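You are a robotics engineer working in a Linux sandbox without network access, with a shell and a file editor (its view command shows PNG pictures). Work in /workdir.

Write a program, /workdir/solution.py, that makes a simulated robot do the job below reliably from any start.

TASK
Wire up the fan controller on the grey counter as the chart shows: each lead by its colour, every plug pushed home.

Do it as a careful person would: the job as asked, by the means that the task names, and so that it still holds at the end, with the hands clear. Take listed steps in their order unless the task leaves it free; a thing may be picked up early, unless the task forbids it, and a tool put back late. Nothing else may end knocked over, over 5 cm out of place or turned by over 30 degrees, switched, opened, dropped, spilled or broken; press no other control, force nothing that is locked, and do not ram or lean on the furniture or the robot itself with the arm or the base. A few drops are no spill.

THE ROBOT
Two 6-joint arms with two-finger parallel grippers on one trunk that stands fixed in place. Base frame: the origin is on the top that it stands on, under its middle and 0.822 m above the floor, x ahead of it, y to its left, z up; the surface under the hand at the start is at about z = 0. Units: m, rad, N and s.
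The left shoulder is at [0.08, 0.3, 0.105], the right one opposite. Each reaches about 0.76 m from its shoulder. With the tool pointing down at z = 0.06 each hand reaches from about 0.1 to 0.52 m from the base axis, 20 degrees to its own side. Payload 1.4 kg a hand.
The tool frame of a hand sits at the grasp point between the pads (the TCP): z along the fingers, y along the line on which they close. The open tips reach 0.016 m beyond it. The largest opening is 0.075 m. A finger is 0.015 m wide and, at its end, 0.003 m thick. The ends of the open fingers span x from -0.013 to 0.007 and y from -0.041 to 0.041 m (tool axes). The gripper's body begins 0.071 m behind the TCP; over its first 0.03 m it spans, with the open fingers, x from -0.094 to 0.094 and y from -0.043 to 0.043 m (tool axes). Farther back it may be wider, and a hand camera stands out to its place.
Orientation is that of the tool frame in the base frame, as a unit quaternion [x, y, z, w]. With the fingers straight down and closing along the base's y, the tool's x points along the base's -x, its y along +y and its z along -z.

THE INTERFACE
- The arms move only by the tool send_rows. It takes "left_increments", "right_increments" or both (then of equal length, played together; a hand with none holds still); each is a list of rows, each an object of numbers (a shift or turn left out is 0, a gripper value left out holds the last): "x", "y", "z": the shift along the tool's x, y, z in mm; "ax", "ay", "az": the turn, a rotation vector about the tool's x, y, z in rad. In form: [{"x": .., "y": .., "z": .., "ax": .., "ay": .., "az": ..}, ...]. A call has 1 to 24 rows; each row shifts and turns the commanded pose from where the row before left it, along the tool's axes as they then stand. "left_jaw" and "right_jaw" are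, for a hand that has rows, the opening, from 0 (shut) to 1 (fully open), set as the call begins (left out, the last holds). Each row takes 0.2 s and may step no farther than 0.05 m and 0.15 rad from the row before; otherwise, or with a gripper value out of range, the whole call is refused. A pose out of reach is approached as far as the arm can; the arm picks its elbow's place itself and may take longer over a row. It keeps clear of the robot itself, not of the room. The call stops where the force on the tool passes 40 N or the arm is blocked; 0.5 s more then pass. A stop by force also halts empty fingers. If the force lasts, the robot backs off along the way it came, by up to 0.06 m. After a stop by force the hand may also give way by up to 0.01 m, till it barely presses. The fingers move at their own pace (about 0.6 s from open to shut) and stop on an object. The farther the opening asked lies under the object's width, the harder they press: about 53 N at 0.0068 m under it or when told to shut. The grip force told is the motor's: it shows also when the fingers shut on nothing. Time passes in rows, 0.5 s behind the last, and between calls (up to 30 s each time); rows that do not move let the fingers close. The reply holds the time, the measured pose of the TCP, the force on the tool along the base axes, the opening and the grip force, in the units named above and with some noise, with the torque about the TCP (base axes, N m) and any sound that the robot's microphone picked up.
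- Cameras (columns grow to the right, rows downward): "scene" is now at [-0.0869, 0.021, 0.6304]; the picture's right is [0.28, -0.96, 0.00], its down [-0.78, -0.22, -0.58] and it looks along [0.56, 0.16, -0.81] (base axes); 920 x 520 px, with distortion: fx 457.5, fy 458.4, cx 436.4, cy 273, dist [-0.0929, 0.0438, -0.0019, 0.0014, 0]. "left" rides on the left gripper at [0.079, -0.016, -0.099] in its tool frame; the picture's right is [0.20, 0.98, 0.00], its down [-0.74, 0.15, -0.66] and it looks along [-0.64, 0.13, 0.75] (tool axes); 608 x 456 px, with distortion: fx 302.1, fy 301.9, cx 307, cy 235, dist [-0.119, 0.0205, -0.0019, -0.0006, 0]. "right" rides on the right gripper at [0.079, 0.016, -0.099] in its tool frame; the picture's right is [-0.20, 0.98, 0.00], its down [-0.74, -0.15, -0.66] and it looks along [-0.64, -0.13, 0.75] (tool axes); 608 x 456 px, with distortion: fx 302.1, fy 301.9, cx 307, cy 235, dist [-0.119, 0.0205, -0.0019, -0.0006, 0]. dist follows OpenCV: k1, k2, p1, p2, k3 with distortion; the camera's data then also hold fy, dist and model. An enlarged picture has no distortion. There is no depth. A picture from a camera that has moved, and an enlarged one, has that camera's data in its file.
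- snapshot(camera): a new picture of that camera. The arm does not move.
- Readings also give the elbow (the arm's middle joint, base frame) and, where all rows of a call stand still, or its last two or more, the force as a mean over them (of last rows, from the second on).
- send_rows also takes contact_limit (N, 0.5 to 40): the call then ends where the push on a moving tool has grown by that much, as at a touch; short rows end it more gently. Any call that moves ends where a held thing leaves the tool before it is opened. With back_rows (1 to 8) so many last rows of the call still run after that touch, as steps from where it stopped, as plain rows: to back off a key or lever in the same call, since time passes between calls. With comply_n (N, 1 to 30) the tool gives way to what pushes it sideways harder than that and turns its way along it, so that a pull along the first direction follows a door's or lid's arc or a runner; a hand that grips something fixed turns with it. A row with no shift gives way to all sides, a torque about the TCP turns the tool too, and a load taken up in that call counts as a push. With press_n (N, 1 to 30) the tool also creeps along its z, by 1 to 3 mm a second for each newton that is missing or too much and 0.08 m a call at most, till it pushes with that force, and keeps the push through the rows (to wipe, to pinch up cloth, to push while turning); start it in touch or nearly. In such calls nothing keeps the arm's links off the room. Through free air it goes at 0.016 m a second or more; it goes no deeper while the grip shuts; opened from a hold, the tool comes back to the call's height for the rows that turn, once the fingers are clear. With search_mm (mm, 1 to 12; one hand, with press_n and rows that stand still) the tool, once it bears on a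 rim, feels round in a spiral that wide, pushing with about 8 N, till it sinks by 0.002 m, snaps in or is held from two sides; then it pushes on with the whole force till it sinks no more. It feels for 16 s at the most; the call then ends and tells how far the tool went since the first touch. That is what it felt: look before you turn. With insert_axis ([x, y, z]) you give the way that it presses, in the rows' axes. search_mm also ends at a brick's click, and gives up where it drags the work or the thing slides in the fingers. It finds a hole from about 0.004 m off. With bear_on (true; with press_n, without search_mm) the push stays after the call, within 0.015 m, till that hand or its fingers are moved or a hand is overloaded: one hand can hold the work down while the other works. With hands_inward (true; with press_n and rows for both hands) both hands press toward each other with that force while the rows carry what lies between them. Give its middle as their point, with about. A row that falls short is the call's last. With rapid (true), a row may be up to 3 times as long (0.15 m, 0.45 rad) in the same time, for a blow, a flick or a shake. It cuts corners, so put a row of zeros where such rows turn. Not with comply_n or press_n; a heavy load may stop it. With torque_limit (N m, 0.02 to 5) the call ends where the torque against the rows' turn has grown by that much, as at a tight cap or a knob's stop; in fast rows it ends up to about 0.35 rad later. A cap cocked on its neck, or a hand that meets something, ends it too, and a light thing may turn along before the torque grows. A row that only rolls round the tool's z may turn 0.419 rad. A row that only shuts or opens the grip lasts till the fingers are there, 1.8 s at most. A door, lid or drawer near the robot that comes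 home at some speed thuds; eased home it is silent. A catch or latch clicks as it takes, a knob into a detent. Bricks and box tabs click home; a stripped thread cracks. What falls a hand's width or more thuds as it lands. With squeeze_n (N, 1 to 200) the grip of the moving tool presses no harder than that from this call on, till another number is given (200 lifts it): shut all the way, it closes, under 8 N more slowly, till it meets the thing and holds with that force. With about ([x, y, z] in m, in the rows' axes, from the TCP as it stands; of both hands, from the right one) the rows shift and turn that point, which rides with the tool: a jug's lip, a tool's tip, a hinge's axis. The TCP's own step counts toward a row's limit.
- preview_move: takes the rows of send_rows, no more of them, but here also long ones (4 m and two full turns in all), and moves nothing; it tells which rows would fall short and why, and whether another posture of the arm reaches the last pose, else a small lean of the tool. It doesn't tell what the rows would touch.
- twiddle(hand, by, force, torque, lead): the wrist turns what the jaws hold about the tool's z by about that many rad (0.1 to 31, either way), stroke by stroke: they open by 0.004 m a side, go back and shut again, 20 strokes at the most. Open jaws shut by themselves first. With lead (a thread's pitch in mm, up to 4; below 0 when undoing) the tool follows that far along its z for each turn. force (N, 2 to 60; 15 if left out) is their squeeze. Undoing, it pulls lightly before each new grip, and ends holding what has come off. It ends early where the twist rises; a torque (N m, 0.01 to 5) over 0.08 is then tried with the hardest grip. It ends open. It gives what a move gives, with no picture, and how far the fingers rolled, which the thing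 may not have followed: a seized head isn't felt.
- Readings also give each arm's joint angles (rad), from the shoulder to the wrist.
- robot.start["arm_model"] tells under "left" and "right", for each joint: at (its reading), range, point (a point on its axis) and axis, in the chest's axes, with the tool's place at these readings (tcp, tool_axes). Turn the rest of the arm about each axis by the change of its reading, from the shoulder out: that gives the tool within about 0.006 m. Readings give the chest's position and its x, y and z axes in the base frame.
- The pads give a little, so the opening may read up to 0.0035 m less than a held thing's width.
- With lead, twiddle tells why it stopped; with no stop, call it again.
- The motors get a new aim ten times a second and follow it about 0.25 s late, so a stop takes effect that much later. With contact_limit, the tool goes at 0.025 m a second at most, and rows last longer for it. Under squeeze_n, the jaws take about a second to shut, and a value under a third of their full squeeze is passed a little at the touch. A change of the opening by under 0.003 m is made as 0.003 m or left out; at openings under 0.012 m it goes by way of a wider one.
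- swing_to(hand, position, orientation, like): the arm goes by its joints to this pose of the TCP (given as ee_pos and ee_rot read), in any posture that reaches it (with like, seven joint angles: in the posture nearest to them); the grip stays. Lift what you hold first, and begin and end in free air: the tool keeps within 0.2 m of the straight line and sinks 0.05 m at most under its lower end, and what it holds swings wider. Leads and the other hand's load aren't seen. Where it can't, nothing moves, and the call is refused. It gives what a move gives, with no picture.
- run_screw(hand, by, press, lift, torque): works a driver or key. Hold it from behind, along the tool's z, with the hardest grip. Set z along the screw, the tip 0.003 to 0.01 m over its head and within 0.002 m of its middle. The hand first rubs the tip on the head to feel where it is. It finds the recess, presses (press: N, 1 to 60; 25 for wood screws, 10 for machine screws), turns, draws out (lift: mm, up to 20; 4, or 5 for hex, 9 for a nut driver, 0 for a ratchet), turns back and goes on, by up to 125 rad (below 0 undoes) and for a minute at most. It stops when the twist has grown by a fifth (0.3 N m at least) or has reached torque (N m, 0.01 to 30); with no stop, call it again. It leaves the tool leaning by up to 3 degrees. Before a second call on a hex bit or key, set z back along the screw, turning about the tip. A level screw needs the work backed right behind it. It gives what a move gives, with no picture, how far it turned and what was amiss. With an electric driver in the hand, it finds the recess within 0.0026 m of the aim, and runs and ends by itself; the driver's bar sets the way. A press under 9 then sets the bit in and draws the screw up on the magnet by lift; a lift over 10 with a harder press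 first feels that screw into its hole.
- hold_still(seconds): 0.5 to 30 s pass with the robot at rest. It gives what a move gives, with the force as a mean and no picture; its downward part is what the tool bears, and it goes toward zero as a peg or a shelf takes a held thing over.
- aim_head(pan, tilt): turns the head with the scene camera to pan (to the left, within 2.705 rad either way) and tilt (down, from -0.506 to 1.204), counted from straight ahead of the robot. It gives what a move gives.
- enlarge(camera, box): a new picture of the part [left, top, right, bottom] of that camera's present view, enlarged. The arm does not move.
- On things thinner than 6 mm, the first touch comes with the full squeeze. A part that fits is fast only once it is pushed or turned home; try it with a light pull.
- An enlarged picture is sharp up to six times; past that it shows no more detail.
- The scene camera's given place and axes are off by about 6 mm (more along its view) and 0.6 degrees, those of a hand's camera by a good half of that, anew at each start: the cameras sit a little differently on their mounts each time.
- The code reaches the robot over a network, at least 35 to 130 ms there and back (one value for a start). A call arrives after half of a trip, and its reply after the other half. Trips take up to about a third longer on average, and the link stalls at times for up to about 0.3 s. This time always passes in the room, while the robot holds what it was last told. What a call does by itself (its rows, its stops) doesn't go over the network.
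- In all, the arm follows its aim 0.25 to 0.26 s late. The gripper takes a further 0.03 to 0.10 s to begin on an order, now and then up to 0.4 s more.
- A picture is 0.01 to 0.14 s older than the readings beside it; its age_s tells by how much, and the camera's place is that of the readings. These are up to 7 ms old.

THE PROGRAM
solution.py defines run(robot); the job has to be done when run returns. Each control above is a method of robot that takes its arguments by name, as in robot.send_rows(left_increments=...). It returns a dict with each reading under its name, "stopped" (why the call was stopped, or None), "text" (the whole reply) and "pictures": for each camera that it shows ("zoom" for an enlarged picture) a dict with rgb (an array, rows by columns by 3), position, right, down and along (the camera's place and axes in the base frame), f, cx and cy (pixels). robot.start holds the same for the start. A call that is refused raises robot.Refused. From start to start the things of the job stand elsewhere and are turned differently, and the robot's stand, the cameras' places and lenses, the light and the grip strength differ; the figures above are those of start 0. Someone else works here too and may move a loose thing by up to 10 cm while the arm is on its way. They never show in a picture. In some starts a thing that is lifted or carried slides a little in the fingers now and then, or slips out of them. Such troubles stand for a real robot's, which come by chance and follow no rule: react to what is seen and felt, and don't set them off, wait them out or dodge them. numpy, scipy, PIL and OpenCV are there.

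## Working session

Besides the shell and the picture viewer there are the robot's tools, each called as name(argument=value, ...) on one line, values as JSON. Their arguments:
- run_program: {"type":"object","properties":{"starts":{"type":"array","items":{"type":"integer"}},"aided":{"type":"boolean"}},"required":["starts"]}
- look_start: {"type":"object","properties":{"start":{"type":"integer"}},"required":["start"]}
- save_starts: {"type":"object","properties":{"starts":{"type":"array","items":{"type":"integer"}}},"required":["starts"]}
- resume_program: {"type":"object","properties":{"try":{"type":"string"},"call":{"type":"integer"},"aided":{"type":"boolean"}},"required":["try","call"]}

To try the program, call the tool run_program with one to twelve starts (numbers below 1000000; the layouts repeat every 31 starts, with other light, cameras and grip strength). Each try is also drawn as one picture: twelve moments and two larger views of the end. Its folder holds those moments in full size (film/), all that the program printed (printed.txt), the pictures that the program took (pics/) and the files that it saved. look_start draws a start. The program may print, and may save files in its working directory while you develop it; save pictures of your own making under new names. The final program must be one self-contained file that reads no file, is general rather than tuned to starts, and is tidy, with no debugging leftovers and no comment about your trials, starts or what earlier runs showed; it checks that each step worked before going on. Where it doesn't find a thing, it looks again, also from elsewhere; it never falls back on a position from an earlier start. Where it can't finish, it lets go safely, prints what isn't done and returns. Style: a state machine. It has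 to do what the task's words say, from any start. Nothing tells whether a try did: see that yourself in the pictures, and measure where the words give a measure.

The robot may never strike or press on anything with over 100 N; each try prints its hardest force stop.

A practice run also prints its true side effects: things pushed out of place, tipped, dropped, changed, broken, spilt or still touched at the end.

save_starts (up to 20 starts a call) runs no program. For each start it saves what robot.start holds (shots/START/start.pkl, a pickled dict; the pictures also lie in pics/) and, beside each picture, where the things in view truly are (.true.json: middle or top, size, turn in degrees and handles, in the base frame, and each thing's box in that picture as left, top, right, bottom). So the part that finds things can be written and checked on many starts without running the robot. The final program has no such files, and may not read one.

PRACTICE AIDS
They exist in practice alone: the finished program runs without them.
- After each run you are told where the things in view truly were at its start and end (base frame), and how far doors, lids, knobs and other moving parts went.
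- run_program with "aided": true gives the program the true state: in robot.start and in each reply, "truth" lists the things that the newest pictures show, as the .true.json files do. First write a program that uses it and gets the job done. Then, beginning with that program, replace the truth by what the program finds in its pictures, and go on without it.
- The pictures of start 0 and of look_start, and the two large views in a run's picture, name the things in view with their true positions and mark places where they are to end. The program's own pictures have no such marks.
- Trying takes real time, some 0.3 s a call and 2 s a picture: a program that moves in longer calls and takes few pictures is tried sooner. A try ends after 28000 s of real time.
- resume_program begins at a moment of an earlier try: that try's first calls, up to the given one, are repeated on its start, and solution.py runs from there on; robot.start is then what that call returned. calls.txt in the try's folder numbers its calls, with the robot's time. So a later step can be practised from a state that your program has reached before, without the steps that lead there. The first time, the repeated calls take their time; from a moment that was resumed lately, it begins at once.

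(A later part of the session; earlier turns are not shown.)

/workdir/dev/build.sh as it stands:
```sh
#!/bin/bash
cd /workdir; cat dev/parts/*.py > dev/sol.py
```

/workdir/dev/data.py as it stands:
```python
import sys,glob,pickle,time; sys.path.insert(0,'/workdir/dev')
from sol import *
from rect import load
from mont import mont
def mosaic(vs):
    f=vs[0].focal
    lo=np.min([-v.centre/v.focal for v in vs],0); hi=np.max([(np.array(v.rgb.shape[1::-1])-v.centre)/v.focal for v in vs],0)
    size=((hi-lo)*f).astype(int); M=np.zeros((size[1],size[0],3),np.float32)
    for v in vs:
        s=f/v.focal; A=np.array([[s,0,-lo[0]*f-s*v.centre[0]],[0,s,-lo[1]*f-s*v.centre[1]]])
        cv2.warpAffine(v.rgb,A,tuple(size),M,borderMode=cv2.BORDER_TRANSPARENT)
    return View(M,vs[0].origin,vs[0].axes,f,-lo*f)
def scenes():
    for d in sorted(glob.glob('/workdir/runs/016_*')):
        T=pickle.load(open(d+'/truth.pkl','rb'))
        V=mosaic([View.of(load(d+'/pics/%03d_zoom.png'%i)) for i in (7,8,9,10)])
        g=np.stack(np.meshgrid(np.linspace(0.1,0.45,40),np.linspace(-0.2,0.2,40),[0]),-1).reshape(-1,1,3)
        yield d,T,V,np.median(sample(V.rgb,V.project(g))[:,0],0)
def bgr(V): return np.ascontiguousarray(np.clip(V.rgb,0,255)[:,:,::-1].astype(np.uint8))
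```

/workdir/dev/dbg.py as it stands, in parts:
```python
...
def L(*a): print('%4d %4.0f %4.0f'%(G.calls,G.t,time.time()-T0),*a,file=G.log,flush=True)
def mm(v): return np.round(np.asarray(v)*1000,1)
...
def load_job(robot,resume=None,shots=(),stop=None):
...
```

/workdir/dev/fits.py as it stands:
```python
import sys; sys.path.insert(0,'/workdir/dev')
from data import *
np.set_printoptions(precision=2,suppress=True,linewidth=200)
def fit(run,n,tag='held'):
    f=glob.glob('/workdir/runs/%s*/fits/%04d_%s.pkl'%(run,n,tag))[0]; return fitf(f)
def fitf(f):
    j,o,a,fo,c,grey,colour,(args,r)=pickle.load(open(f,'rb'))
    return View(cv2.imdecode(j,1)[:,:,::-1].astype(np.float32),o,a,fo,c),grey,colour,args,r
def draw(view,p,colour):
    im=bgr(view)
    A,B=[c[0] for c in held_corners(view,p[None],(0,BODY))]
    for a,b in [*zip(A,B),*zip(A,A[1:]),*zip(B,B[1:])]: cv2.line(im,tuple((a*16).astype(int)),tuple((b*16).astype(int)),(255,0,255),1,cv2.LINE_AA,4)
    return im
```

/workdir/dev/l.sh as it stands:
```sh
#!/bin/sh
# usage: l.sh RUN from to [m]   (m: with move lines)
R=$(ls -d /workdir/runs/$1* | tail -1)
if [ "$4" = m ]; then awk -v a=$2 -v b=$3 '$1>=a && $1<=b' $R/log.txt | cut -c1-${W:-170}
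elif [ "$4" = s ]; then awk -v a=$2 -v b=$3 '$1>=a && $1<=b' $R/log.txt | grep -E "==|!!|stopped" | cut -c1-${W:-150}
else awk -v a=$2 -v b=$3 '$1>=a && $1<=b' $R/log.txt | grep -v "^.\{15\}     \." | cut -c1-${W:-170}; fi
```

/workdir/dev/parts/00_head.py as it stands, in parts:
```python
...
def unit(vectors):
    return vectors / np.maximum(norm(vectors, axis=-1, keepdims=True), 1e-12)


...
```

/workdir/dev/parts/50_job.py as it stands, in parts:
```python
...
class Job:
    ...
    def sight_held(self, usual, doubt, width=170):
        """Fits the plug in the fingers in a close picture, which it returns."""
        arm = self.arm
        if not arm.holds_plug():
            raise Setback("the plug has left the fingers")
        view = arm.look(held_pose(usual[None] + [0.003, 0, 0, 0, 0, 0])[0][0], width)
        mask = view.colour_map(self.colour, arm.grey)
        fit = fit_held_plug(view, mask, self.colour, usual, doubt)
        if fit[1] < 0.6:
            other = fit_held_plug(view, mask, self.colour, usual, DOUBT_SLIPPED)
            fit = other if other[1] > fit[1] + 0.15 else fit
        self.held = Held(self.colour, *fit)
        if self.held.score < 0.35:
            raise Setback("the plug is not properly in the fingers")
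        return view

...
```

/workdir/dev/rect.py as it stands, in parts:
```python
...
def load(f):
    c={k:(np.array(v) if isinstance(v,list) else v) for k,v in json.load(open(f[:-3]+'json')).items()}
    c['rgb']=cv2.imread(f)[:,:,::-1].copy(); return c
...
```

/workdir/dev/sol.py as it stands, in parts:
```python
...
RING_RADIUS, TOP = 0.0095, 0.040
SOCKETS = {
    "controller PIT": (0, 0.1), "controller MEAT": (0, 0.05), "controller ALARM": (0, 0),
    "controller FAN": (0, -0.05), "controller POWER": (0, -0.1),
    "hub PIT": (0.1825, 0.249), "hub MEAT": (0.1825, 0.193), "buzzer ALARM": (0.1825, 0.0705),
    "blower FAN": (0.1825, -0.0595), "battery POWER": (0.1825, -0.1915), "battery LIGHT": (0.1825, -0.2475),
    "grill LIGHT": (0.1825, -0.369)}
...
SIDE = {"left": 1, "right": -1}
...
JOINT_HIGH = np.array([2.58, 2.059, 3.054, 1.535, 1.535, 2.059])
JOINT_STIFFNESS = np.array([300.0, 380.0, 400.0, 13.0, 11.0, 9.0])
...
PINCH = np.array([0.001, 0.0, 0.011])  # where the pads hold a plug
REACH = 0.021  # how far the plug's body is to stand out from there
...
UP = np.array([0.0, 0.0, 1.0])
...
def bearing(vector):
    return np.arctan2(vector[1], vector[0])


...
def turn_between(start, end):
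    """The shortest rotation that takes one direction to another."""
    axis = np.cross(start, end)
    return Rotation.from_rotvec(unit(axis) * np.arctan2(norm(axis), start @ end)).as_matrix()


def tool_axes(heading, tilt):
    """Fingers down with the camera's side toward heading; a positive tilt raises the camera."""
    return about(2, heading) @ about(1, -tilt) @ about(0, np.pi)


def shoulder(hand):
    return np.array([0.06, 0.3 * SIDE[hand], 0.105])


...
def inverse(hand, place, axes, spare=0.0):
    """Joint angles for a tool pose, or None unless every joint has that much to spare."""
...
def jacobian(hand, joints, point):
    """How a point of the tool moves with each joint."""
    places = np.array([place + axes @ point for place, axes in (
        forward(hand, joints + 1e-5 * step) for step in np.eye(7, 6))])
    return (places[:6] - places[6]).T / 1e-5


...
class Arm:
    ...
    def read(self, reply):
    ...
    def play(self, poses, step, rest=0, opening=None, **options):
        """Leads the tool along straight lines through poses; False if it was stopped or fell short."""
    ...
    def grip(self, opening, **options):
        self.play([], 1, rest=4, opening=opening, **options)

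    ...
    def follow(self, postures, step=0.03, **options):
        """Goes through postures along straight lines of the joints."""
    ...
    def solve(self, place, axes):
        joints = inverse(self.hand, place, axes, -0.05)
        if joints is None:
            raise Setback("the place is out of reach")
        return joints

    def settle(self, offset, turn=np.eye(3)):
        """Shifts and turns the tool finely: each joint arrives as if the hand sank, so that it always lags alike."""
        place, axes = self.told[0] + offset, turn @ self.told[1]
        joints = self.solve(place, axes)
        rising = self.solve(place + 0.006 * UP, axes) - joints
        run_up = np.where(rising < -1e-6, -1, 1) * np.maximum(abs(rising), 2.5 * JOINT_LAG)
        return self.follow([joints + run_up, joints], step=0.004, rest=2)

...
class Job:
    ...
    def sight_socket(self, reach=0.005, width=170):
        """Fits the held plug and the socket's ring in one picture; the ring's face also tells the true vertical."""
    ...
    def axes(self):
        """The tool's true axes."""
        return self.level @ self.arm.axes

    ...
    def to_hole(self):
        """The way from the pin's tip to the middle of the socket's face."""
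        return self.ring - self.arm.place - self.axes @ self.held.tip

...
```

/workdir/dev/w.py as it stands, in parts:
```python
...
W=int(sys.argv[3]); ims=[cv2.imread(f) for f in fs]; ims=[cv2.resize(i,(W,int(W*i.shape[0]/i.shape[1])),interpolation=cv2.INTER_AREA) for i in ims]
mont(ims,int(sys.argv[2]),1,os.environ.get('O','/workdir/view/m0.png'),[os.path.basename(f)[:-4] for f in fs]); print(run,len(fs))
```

```bash
cd /workdir && cat > /tmp/t.py <<'E'
import sys; sys.path.insert(0,'/workdir/dev')
from sol import *
for o in ((0.347,0.13),(0.345,0.178),(0.343,0.234)):
  print(o)
  for n,(x,y) in list(SOCKETS.items())[5:]:
    p=np.array([o[0]+x,o[1]+y,TOP]); r=[]
    for hand in SIDE:
      rr=[]
      for turn in (0,30,60,90,120):
        best='x'
        for t in range(0,45,2):
          ok=False
          for sg in (1,-1):
            A=tool_axes(bearing(shoulder(hand)-p)+sg*np.radians(turn),-np.radians(t)); pl=p+REACH*UP-A@PINCH
            ok|=all(inverse(hand,pl+z*UP,A,0.04) is not None for z in (-0.003,0.025))
          if ok: best=str(t); break
        rr.append(best)
      r.append(hand[0]+' '+' '.join(rr))
    print('  ',n,*r,sep=' | ')
print(JOINT_HIGH)
import pickle; st=pickle.load(open('/workdir/shots/0/start.pkl','rb')); print([ (j['range']) for j in st['arm_model']['left']['joints']] if 'joints' in st['arm_model']['left'] else st['arm_model']['left'].keys())
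E
python /tmp/t.py
```

```text
(0.347, 0.13)
   | hub PIT | l 12 12 14 x x | r x x x x x
   | hub MEAT | l 12 12 14 x 0 | r x x x x x
   | buzzer ALARM | l 14 14 16 x x | r x x x x x
   | blower FAN | l 22 24 34 x x | r 38 42 x x x
   | battery POWER | l 36 40 x x x | r 24 26 36 x x
   | battery LIGHT | l 44 x x x x | r 18 20 26 x x
   | grill LIGHT | l x x x x x | r 12 12 14 x x
(0.345, 0.178)
   | hub PIT | l 14 14 18 x x | r x x x x x
   | hub MEAT | l 12 12 14 x x | r x x x x x
   | buzzer ALARM | l 12 12 14 x 0 | r x x x x x
   | blower FAN | l 18 20 26 x x | r 44 x x x x
   | battery POWER | l 30 34 x x x | r 28 30 x x x
   | battery LIGHT | l 38 42 x x x | r 22 24 34 x x
   | grill LIGHT | l x x x x x | r 14 14 16 x x
(0.343, 0.234)
   | hub PIT | l 18 18 24 x x | r x x x x x
   | hub MEAT | l 14 14 16 x x | r x x x x x
   | buzzer ALARM | l 10 10 12 x 0 | r x x x x x
   | blower FAN | l 14 14 16 x x | r x x x x x
   | battery POWER | l 24 26 38 x x | r 34 38 x x x
   | battery LIGHT | l 30 34 x x x | r 28 30 44 x x
   | grill LIGHT | l x x x x x | r 16 18 22 x x
[2.58  2.059 3.054 1.535 1.535 2.059]
dict_keys(['at', 'range', 'point', 'axis', 'slides', 'tcp', 'tool_axes'])
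```

```bash
cd /workdir && cat > dev/x1.py <<'E'
import dbg
from dbg import *
def trial(j,tag,fwd=0,side=0,off=(0,0),ff=0.0,grip=200,cap=24):
    arm=j.arm; L('TRIAL',tag)
    for count in range(5):
        y=unit(j.axes[:,1]*[1,1,0]); x=np.cross(UP,y); want=unit(-UP+x*np.radians(fwd)+y*np.radians(side)); o=(x*off[0]+y*off[1])/1000
        ax=j.axes@j.held.axis; straight=norm(ax-want)<0.02
        if count and straight and norm((j.to_hole+o)[:2])<0.0006 and -0.007<j.depth<-0.001: break
        turn=np.eye(3) if straight else turn_between(ax,want)
        arm.settle(j.ring+o+0.004*UP-arm.place-turn@j.axes@j.held.tip,turn); j.sight_socket()
    arm.heard=''; z0=arm.place[2]+j.depth; base=arm.told; f0=arm.force.copy(); rec=[]; d=-j.depth+0.003; lean0=(np.degrees(ax@x).round(1),np.degrees(ax@y).round(1)); miss0=mm([j.to_hole@x,j.to_hole@y])
    for k in range(14):
        f=max(arm.force[2]-f0[2],0)*(k>0)
        q=arm.solve(base[0]-d*UP,base[1]); dq=(-f*UP)@jacobian(arm.hand,q,j.held.tip)/JOINT_STIFFNESS*[0,0,0,1,1,1]*ff
        arm.follow([q+dq],step=0.002,rest=1); F=arm.force-f0
        rec.append('%.1f:%.0f(%.0f,%.0f)%s'%((z0-arm.place[2])*1000,F[2],F@x,F@y,'*'*('snap' in arm.heard)))
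        if k==1 and grip<200: arm.grip(0,squeeze_n=grip)
        if F[2]>cap or 'snap' in arm.heard and F[2]>15: break
        d+=0.002
    snap='snap' in arm.heard
    arm.play([(arm.place+0.002*UP,base[1])],0.004,rest=2)
    try: j.sight_socket(0.008)
    except Setback as e: print(e)
    print(tag,'lean',*lean0,'miss',miss0,'|',' '.join(rec),'| depth',mm(j.depth),'held',mm(j.held.reach),np.degrees(j.held.angle).round(1),flush=True)
    if grip<200: arm.grip(0,squeeze_n=200)
    for k in range(4):
        arm.play([(base[0]+0.008*k*UP,base[1])],0.003,rest=2)
        if arm.place[2]>z0+0.001: break
    j.sight_socket(0.01)
E
cat > solution.py <<'E'
import sys; sys.path.insert(0,'/workdir/dev')
import dbg,x1
def run(robot):
    j=dbg.load_job(robot,('033',53))
    x1.trial(j,'plain')
    x1.trial(j,'ff',ff=1)
    x1.trial(j,'f+4',fwd=4,ff=1)
    x1.trial(j,'f-4',fwd=-4,ff=1)
    x1.trial(j,'s+4',side=4,ff=1)
    x1.trial(j,'s-4',side=-4,ff=1)
E
```

```text
(no output)
```

resume_program(try="033_start0", call=53)

```text
start 0: the program crashed; ended at 115 s after 43 calls; force stops 0; side effects: blue lead b is still touched; picture: runs/034_start0/film.png
truly, at the start (base frame, m): yellow lead middle [0.345, 0.491, 0.002]; yellow plug middle [0.366, 0.359, 0.006], turned -162.0 degrees; yellow plug middle [0.408, 0.373, 0.006], turned 18.0 degrees; green lead middle [0.235, -0.189, 0.002]; green plug middle [0.204, -0.059, 0.006], turned -176.0 degrees; green plug middle [0.248, -0.056, 0.006], turned 4.0 degrees; white lead middle [0.417, -0.247, 0.002]; white plug middle [0.403, -0.115, 0.006], turned 176.0 degrees; white plug middle [0.447, -0.118, 0.006], turned -4.0 degrees; blue lead middle [0.207, 0.465, 0.002]; blue plug middle [0.186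, 0.335, 0.006], turned -180.0 degrees; blue plug middle [0.23, 0.336, 0.006], turned -180.0 degrees; red lead middle [0.262, 0.169, 0.002]; red plug middle [0.234, 0.041, 0.006], turned 178.0 degrees; red plug middle [0.278, 0.039, 0.006], turned 143.0 degrees; orange lead middle [0.355, -0.226, 0.002]
truly, at the end (base frame, m): yellow lead middle [0.345, 0.491, 0.002]; yellow plug middle [0.366, 0.359, 0.006], turned -162.0 degrees; yellow plug middle [0.408, 0.373, 0.006], turned 18.0 degrees; green lead middle [0.235, -0.189, 0.002]; green plug middle [0.204, -0.059, 0.006], turned -176.0 degrees; green plug middle [0.248, -0.056, 0.006], turned 4.0 degrees; white lead middle [0.417, -0.247, 0.002]; white plug middle [0.403, -0.115, 0.006], turned 176.0 degrees; white plug middle [0.447, -0.118, 0.006], turned -4.0 degrees; blue lead middle [0.394, 0.196, 0.026]; blue plug middle [0.253, 0.305, 0.006], turned 78.0 degrees; blue plug middle [0.335, 0.081, 0.071], turned -173.0 degrees; red lead middle [0.262, 0.169, 0.002]; red plug middle [0.234, 0.041, 0.006], turned 178.0 degrees; red plug middle [0.278, 0.039, 0.006], turned 143.0 degrees; orange lead middle [0.355, -0.226, 0.002]
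plain lean 0.3 0.1 miss [ 0.4 -0.4] | 2.6:6(1,1) 3.5:8(2,0) 4.8:8(2,1) 6.2:13(4,0) 6.7:16(6,0) 7.3:19(6,0) 8.2:19(6,-1) 8.8:20(7,1) 10.4:22(5,0) 11.9:21(7,-0) 13.2:23(7,1) 14.4:23(7,-1) 14.9:27(8,-0) | depth 6.8 held 17.3 30.0
ff lean 0.3 -0.1 miss [-0.3  0.1] | 3.0:1(-1,-0) 4.8:6(0,1) 5.5:6(2,1) 6.0:11(2,0) 6.7:16(1,1) 7.3:19(1,0) 9.1:20(1,-0) 11.1:20(1,0) 13.1:22(2,0) 14.4:21(1,-1) 16.1:22(2,-1) 17.3:21(0,0) 17.5:16(-3,-0) 21.3:12(-3,0) | depth -0.3 held 14.0 93.5
Traceback (most recent call last):
  File "solution.py", line 7, in run
    x1.trial(j,'f+4',fwd=4,ff=1)
    ~~~~~~~~^^^^^^^^^^^^^^^^^^^^
  File "/workdir/dev/x1.py", line 10, in trial
    arm.settle(j.ring+o+0.004*UP-arm.place-turn@j.axes@j.held.tip,turn); j.sight_socket()
    ~~~~~~~~~~^^^^^^^^^^^^^^^^^^^^^^^^^^^^^^^^^^^^^^^^^^^^^^^^^^^^^^^^^
  File "/workdir/dev/sol.py", line 647, in settle
    joints = self.solve(place, axes)
  File "/workdir/dev/sol.py", line 641, in solve
    raise Setback("the place is out of reach")
sol.Setback: the place is out of reach
```

```bash
cd /workdir && sh dev/l.sh 034 31 90 | cut -c1-170; mkdir -p /tmp/v && python - <<'E'
import sys; sys.path.insert(0,'/workdir/dev')
from fits import *
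fs=sorted(glob.glob('runs/034_start0/fits/*held.pkl'))[:3]+['runs/031_start0/fits/'+f for f in sorted(__import__('os').listdir('runs/031_start0/fits')) if 'held' in f and 294<int(f[:4])<306]
print(fs)
ims=[]
for f in fs[:6]:
    v,g,c,a,r=fitf(f); im=bgr(v); im=cv2.resize(im[40:400,150:450],None,fx=1.7,fy=1.7,interpolation=cv2.INTER_CUBIC); cv2.putText(im,f[5:8]+' '+f[-13:-9]+' %.1f'%np.degrees(r[0][3]),(5,20),0,0.7,(255,0,255),2); ims.append(im)
while len(ims)%3: ims.append(ims[0]*0)
cv2.imwrite('view/m0.png',np.vstack([np.hstack(ims[i:i+3]) for i in range(0,len(ims),3)]))
E
```

```text
  53    0   29 TRIAL plain
  55   62   32   held 1.05 [18.8 -3.6 -0.3] [28.5  0.3 -3.5]
  55   62   32   ring 0.86 moved [ 0.  -0.3  0. ] to_hole [ 0.6  0.  -1.6] F [-1.5  2.  -1.1] n [-0.2  0.1] plug [ 0.3 -0.2]
  57   64   34   held 1.04 [18.8 -3.6 -0.3] [28.5  0.3 -3.5]
  57   64   34   ring 0.86 moved [ 0.4  0.3 -0.2] to_hole [-0.5 -0.  -5.5] F [-0.2  0.4 -0.4] n [0. 0.] plug [ 0.1 -0.2]
  72   81   51   held 0.69 [17.3 -2.3  0. ] [30.   2.1  5.6]
  72   81   51   ring 0.82 moved [ 0.3  0.8 -0.8] to_hole [-11.3   6.8   6.8] F [-4.8  2.  10.5] n [ 0.3 -0.2] plug [-1.2 -1.3]
  74   84   54   held 0.66 [17.3 -2.3  0. ] [30.   2.1  5.6]
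  74   84   54   ring 0.82 moved [ 0.2 -0.4  1.6] to_hole [-1.5 -0.8 -3.3] F [-0.2  0.3 -1.6] n [-0.3  0.2] plug [-0.1 -2.3]
  74   84   54 TRIAL ff
  76   87   56   held 0.68 [17.3 -2.3  0. ] [30.   2.1  5.6]
  76   87   57   ring 0.81 moved [-0.  -0.1 -0.3] to_hole [ 1.7 -2.1 -6.8] F [0.  0.  0.5] n [ 0.1 -0.2] plug [ 0.4 -0.5]
  78   89   59   held 0.65 [17.3 -2.3  0. ] [30.   2.1  5.6]
  78   89   59   ring 0.81 moved [-0.2  0.1  0. ] to_hole [ 0.3 -0.1 -3.6] F [-0.6  0.2  0.5] n [0.2 0. ] plug [ 0.3 -0.1]
['runs/034_start0/fits/0055_held.pkl', 'runs/034_start0/fits/0057_held.pkl', 'runs/034_start0/fits/0072_held.pkl', 'runs/031_start0/fits/0297_held.pkl', 'runs/031_start0/fits/0300_held.pkl', 'runs/031_start0/fits/0303_held.pkl']
```

View /workdir/view/m0.png

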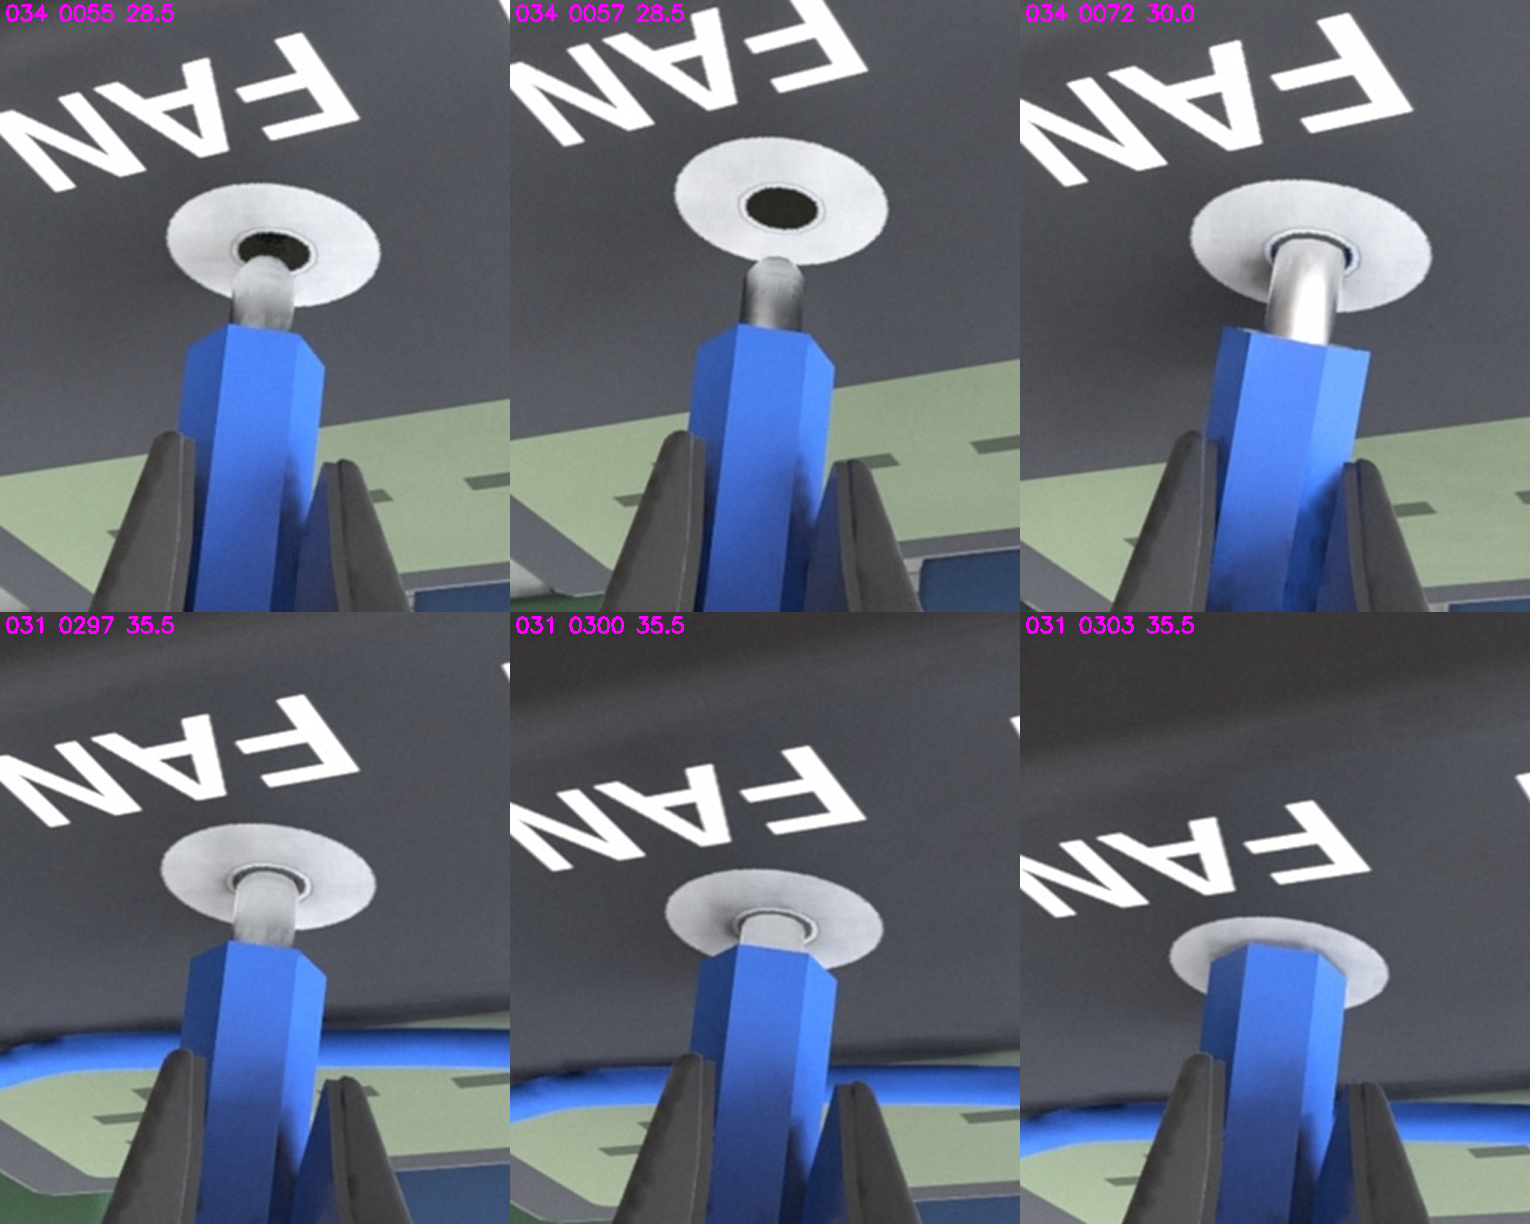

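```bash
cd /workdir && python - <<'E'
s=open('dev/parts/50_job.py').read()
s=s.replace("        if fit[1] < 0.6:\n","        if fit[1] < 0.9:\n").replace("fit[1] + 0.15 else fit","fit[1] + 0.1 else fit")
open('dev/parts/50_job.py','w').write(s)
s=open('dev/x1.py').read()
s=s.replace("def trial(j,tag,","def trial(j,tag,look=False,lead=3,")
s=s.replace("d=-j.depth+0.003;","d=-j.depth+0.001;").replace("f=max(arm.force[2]-f0[2],0)*(k>0)","f=max(arm.force[2]-f0[2]+lead,0)*(k>0)")
s=s.replace("        if k==1 and grip","""        if look:
            try: j.sight_socket(); rec[-1]+='[d%.1f a%.0f m%.1f]'%(j.depth*1000,np.degrees(j.held.angle),j.miss*1000)
            except Setback as e: rec[-1]+='[?]'
        if k==1 and grip""").replace("cap=24","cap=19")
open('dev/x1.py','w').write(s)
E
sh dev/build.sh; cat > solution.py <<'E'
import sys; sys.path.insert(0,'/workdir/dev')
import dbg,x1
def run(robot):
    j=dbg.load_job(robot,('033',53))
    x1.trial(j,'ff',ff=1,look=True)
    x1.trial(j,'ff',ff=1)
    x1.trial(j,'f+4',fwd=4,ff=1)
    x1.trial(j,'f-4',fwd=-4,ff=1)
    x1.trial(j,'s+4',side=4,ff=1)
    x1.trial(j,'s-4',side=-4,ff=1)
E
```

```text
(no output)
```

resume_program(try="033_start0", call=53)

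```text
start 0: the program ran to its end; ended at 219 s after 130 calls; force stops 0; side effects: blue lead b is still touched; blue lead is still touched; picture: runs/035_start0/film.png
truly, at the start (base frame, m): yellow lead middle [0.345, 0.491, 0.002]; yellow plug middle [0.366, 0.359, 0.006], turned -162.0 degrees; yellow plug middle [0.408, 0.373, 0.006], turned 18.0 degrees; green lead middle [0.235, -0.189, 0.002]; green plug middle [0.204, -0.059, 0.006], turned -176.0 degrees; green plug middle [0.248, -0.056, 0.006], turned 4.0 degrees; white lead middle [0.417, -0.247, 0.002]; white plug middle [0.403, -0.115, 0.006], turned 176.0 degrees; white plug middle [0.447, -0.118, 0.006], turned -4.0 degrees; blue lead middle [0.207, 0.465, 0.002]; blue plug middle [0.186, 0.335, 0.006], turned -180.0 degrees; blue plug middle [0.23, 0.336, 0.006], turned -180.0 degrees; red lead middle [0.262, 0.169, 0.002]; red plug middle [0.234, 0.041, 0.006], turned 178.0 degrees; red plug middle [0.278, 0.039, 0.006], turned 143.0 degrees; orange lead middle [0.355, -0.226, 0.002]
truly, at the end (base frame, m): yellow lead middle [0.345, 0.491, 0.002]; yellow plug middle [0.366, 0.359, 0.006], turned -162.0 degrees; yellow plug middle [0.408, 0.373, 0.006], turned 18.0 degrees; green lead middle [0.235, -0.189, 0.002]; green plug middle [0.204, -0.059, 0.006], turned -176.0 degrees; green plug middle [0.248, -0.056, 0.006], turned 4.0 degrees; white lead middle [0.417, -0.247, 0.002]; white plug middle [0.403, -0.115, 0.006], turned 176.0 degrees; white plug middle [0.447, -0.118, 0.006], turned -4.0 degrees; blue lead middle [0.39, 0.196, 0.041]; blue plug middle [0.255, 0.306, 0.006], turned 80.0 degrees; blue plug middle [0.339, 0.081, 0.073], turned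 154.0 degrees; red lead middle [0.262, 0.169, 0.002]; red plug middle [0.234, 0.041, 0.006], turned 178.0 degrees; red plug middle [0.278, 0.039, 0.006], turned 143.0 degrees; orange lead middle [0.355, -0.226, 0.002]
ff lean 0.3 -0.0 miss [-0.4  0.4] | -0.3:1(-2,0)[d-0.4 a28 m0.8] 2.0:2(-0,-0)[d1.6 a28 m0.2] 3.0:4(-0,-1)[d2.6 a28 m0.7] 4.5:8(-2,-1)[d4.0 a28 m0.6] 6.0:8(-2,-0)[d4.7 a28 m0.5] 6.7:12(-1,-0)[d5.3 a28 m0.8] 7.5:14(-2,-0)[d5.8 a28 m0.8] 11.6:10(-3,-1)*[d9.5 a28 m0.3] 11.6:16(0,-1)*[d9.8 a28 m0.5] | depth 9.8 held 19.1 28.4
ff lean 0.2 -0.2 miss [-0.2  0.1] | 0.6:0(-1,1) 2.3:2(0,-0) 3.5:6(-0,1) 5.0:7(-1,0) 6.3:11(-0,0) 7.4:12(0,1) 10.6:9(-2,-0)* 11.4:11(1,0)* 11.9:17(2,0)* | depth 9.9 held 19.1 28.5
f+4 lean 4.1 -0.1 miss [ 1.8 -0.3] | 1.4:2(1,-1) 3.5:3(1,0) 4.5:6(-1,-0) 5.6:9(0,-1) 6.5:13(-1,-0) 7.2:15(0,-0) 8.4:17(2,-1) 11.9:13(-0,-0)* 12.1:18(1,0)* | depth 9.9 held 19.3 28.3
f-4 lean -4.5 -0.2 miss [-0.4 -0.6] | 0.0:1(-0,-1) 2.3:3(-0,-1) 3.7:5(-1,-0) 5.1:6(-1,-1) 6.0:9(2,-2) 7.1:14(2,-0) 8.5:16(2,-1) 10.2:18(1,-1) 12.1:19(0,-2) 14.0:20(1,-2) | depth 6.1 held 19.6 27.8
s+4 lean 0.5 3.7 miss [0.3 0.5] | 1.2:-0(-0,1) 2.6:2(1,-0) 4.3:4(1,1) 5.7:6(-1,-1) 6.6:7(1,1) 7.7:10(3,-1) 8.5:13(2,-0) 9.4:18(2,0) 13.0:14(-2,-1)* 13.3:18(2,-0)* | depth 10.3 held 19.6 27.8
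s-4 lean 0.7 -4.0 miss [-0.5 -0.1] | 0.5:0(1,1) 2.8:3(-0,0) 4.4:4(-1,0) 5.0:5(2,-0) 6.9:8(3,-0) 7.4:11(2,0) 8.4:14(3,-1) 9.4:17(3,-1) 13.2:11(1,0)* 13.0:18(3,-2)* | depth 10.4 held 19.8 26.8
```

```bash
cd /workdir
cat > /tmp/t.py <<'E'
import sys; sys.path.insert(0,'/workdir/dev')
from sol import *
import pickle; st=pickle.load(open('/workdir/shots/0/start.pkl','rb')); print(st['arm_model']['left']['range'], st['arm_model']['left']['at'])
np.set_printoptions(precision=2,suppress=True)
for r in (0.47,0.50,0.525,0.55):
  for t in (15,20,25,30,35,40,45):
    p=shoulder('left')*[1,1,0]+[r,0,TOP]; A=tool_axes(np.pi,-np.radians(t)); o=[]
    for z in (0.036,0.02):
        q=inverse('left',p+z*UP-A@PINCH,A,-0.5); o.append(None if q is None else q[1:4])
    if q is not None: print(r,t,*o,'FF16',((-16*UP)@jacobian('left',q,PINCH)/JOINT_STIFFNESS)[3].round(2))
E
python /tmp/t.py
```

```text
[[-2.58309, 3.01942], [-1.53589, 2.05949], [0.0, 0.0], [0.03491, 3.05433], [-1.53589, 1.53589], [0.03491, 3.10669], [-2.05949, 2.05949]] [0.00401, 0.43371, 0.0, 1.27409, 1.42611, 1.56015, 0.01117]
0.47 15 [0.74 0.95 1.19] [0.73 1.03 1.12] FF16 0.03
0.47 20 [0.62 1.15 1.01] [0.62 1.22 0.95] FF16 0.05
0.47 25 [0.53 1.33 0.85] [0.53 1.38 0.79] FF16 0.08
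0.47 30 [0.44 1.48 0.7 ] [0.45 1.53 0.64] FF16 0.11
0.47 35 [0.37 1.62 0.54] [0.38 1.67 0.48] FF16 0.13
0.47 40 [0.3  1.75 0.39] [0.32 1.79 0.33] FF16 0.16
0.47 45 [0.24 1.87 0.24] [0.26 1.91 0.18] FF16 0.18
0.5 15 [0.97 0.53 1.38] [0.93 0.68 1.27] FF16 0.03
0.5 20 [0.79 0.88 1.12] [0.78 0.96 1.05] FF16 0.05
0.5 25 [0.66 1.11 0.93] [0.66 1.17 0.87] FF16 0.08
0.5 30 [0.57 1.29 0.76] [0.57 1.35 0.7 ] FF16 0.11
0.5 35 [0.48 1.45 0.59] [0.49 1.5  0.54] FF16 0.13
0.5 40 [0.41 1.6  0.43] [0.43 1.64 0.38] FF16 0.16
0.5 45 [0.35 1.73 0.27] [0.37 1.77 0.22] FF16 0.18
0.525 20 [1.   0.49 1.3 ] [0.95 0.65 1.19] FF16 0.05
0.525 25 [0.8  0.87 1.03] [0.79 0.95 0.96] FF16 0.08
0.525 30 [0.68 1.11 0.83] [0.68 1.17 0.77] FF16 0.11
0.525 35 [0.59 1.29 0.65] [0.59 1.35 0.59] FF16 0.13
0.525 40 [0.51 1.45 0.48] [0.52 1.5  0.42] FF16 0.16
0.525 45 [0.45 1.6  0.31] [0.46 1.64 0.26] FF16 0.18
0.55 25 [1.03 0.46 1.22] [0.97 0.63 1.1 ] FF16 0.08
0.55 30 [0.82 0.87 0.93] [0.81 0.95 0.86] FF16 0.11
0.55 35 [0.7  1.1  0.72] [0.71 1.16 0.66] FF16 0.13
0.55 40 [0.61 1.29 0.54] [0.62 1.34 0.48] FF16 0.16
0.55 45 [0.54 1.45 0.36] [0.56 1.49 0.31] FF16 0.18
```

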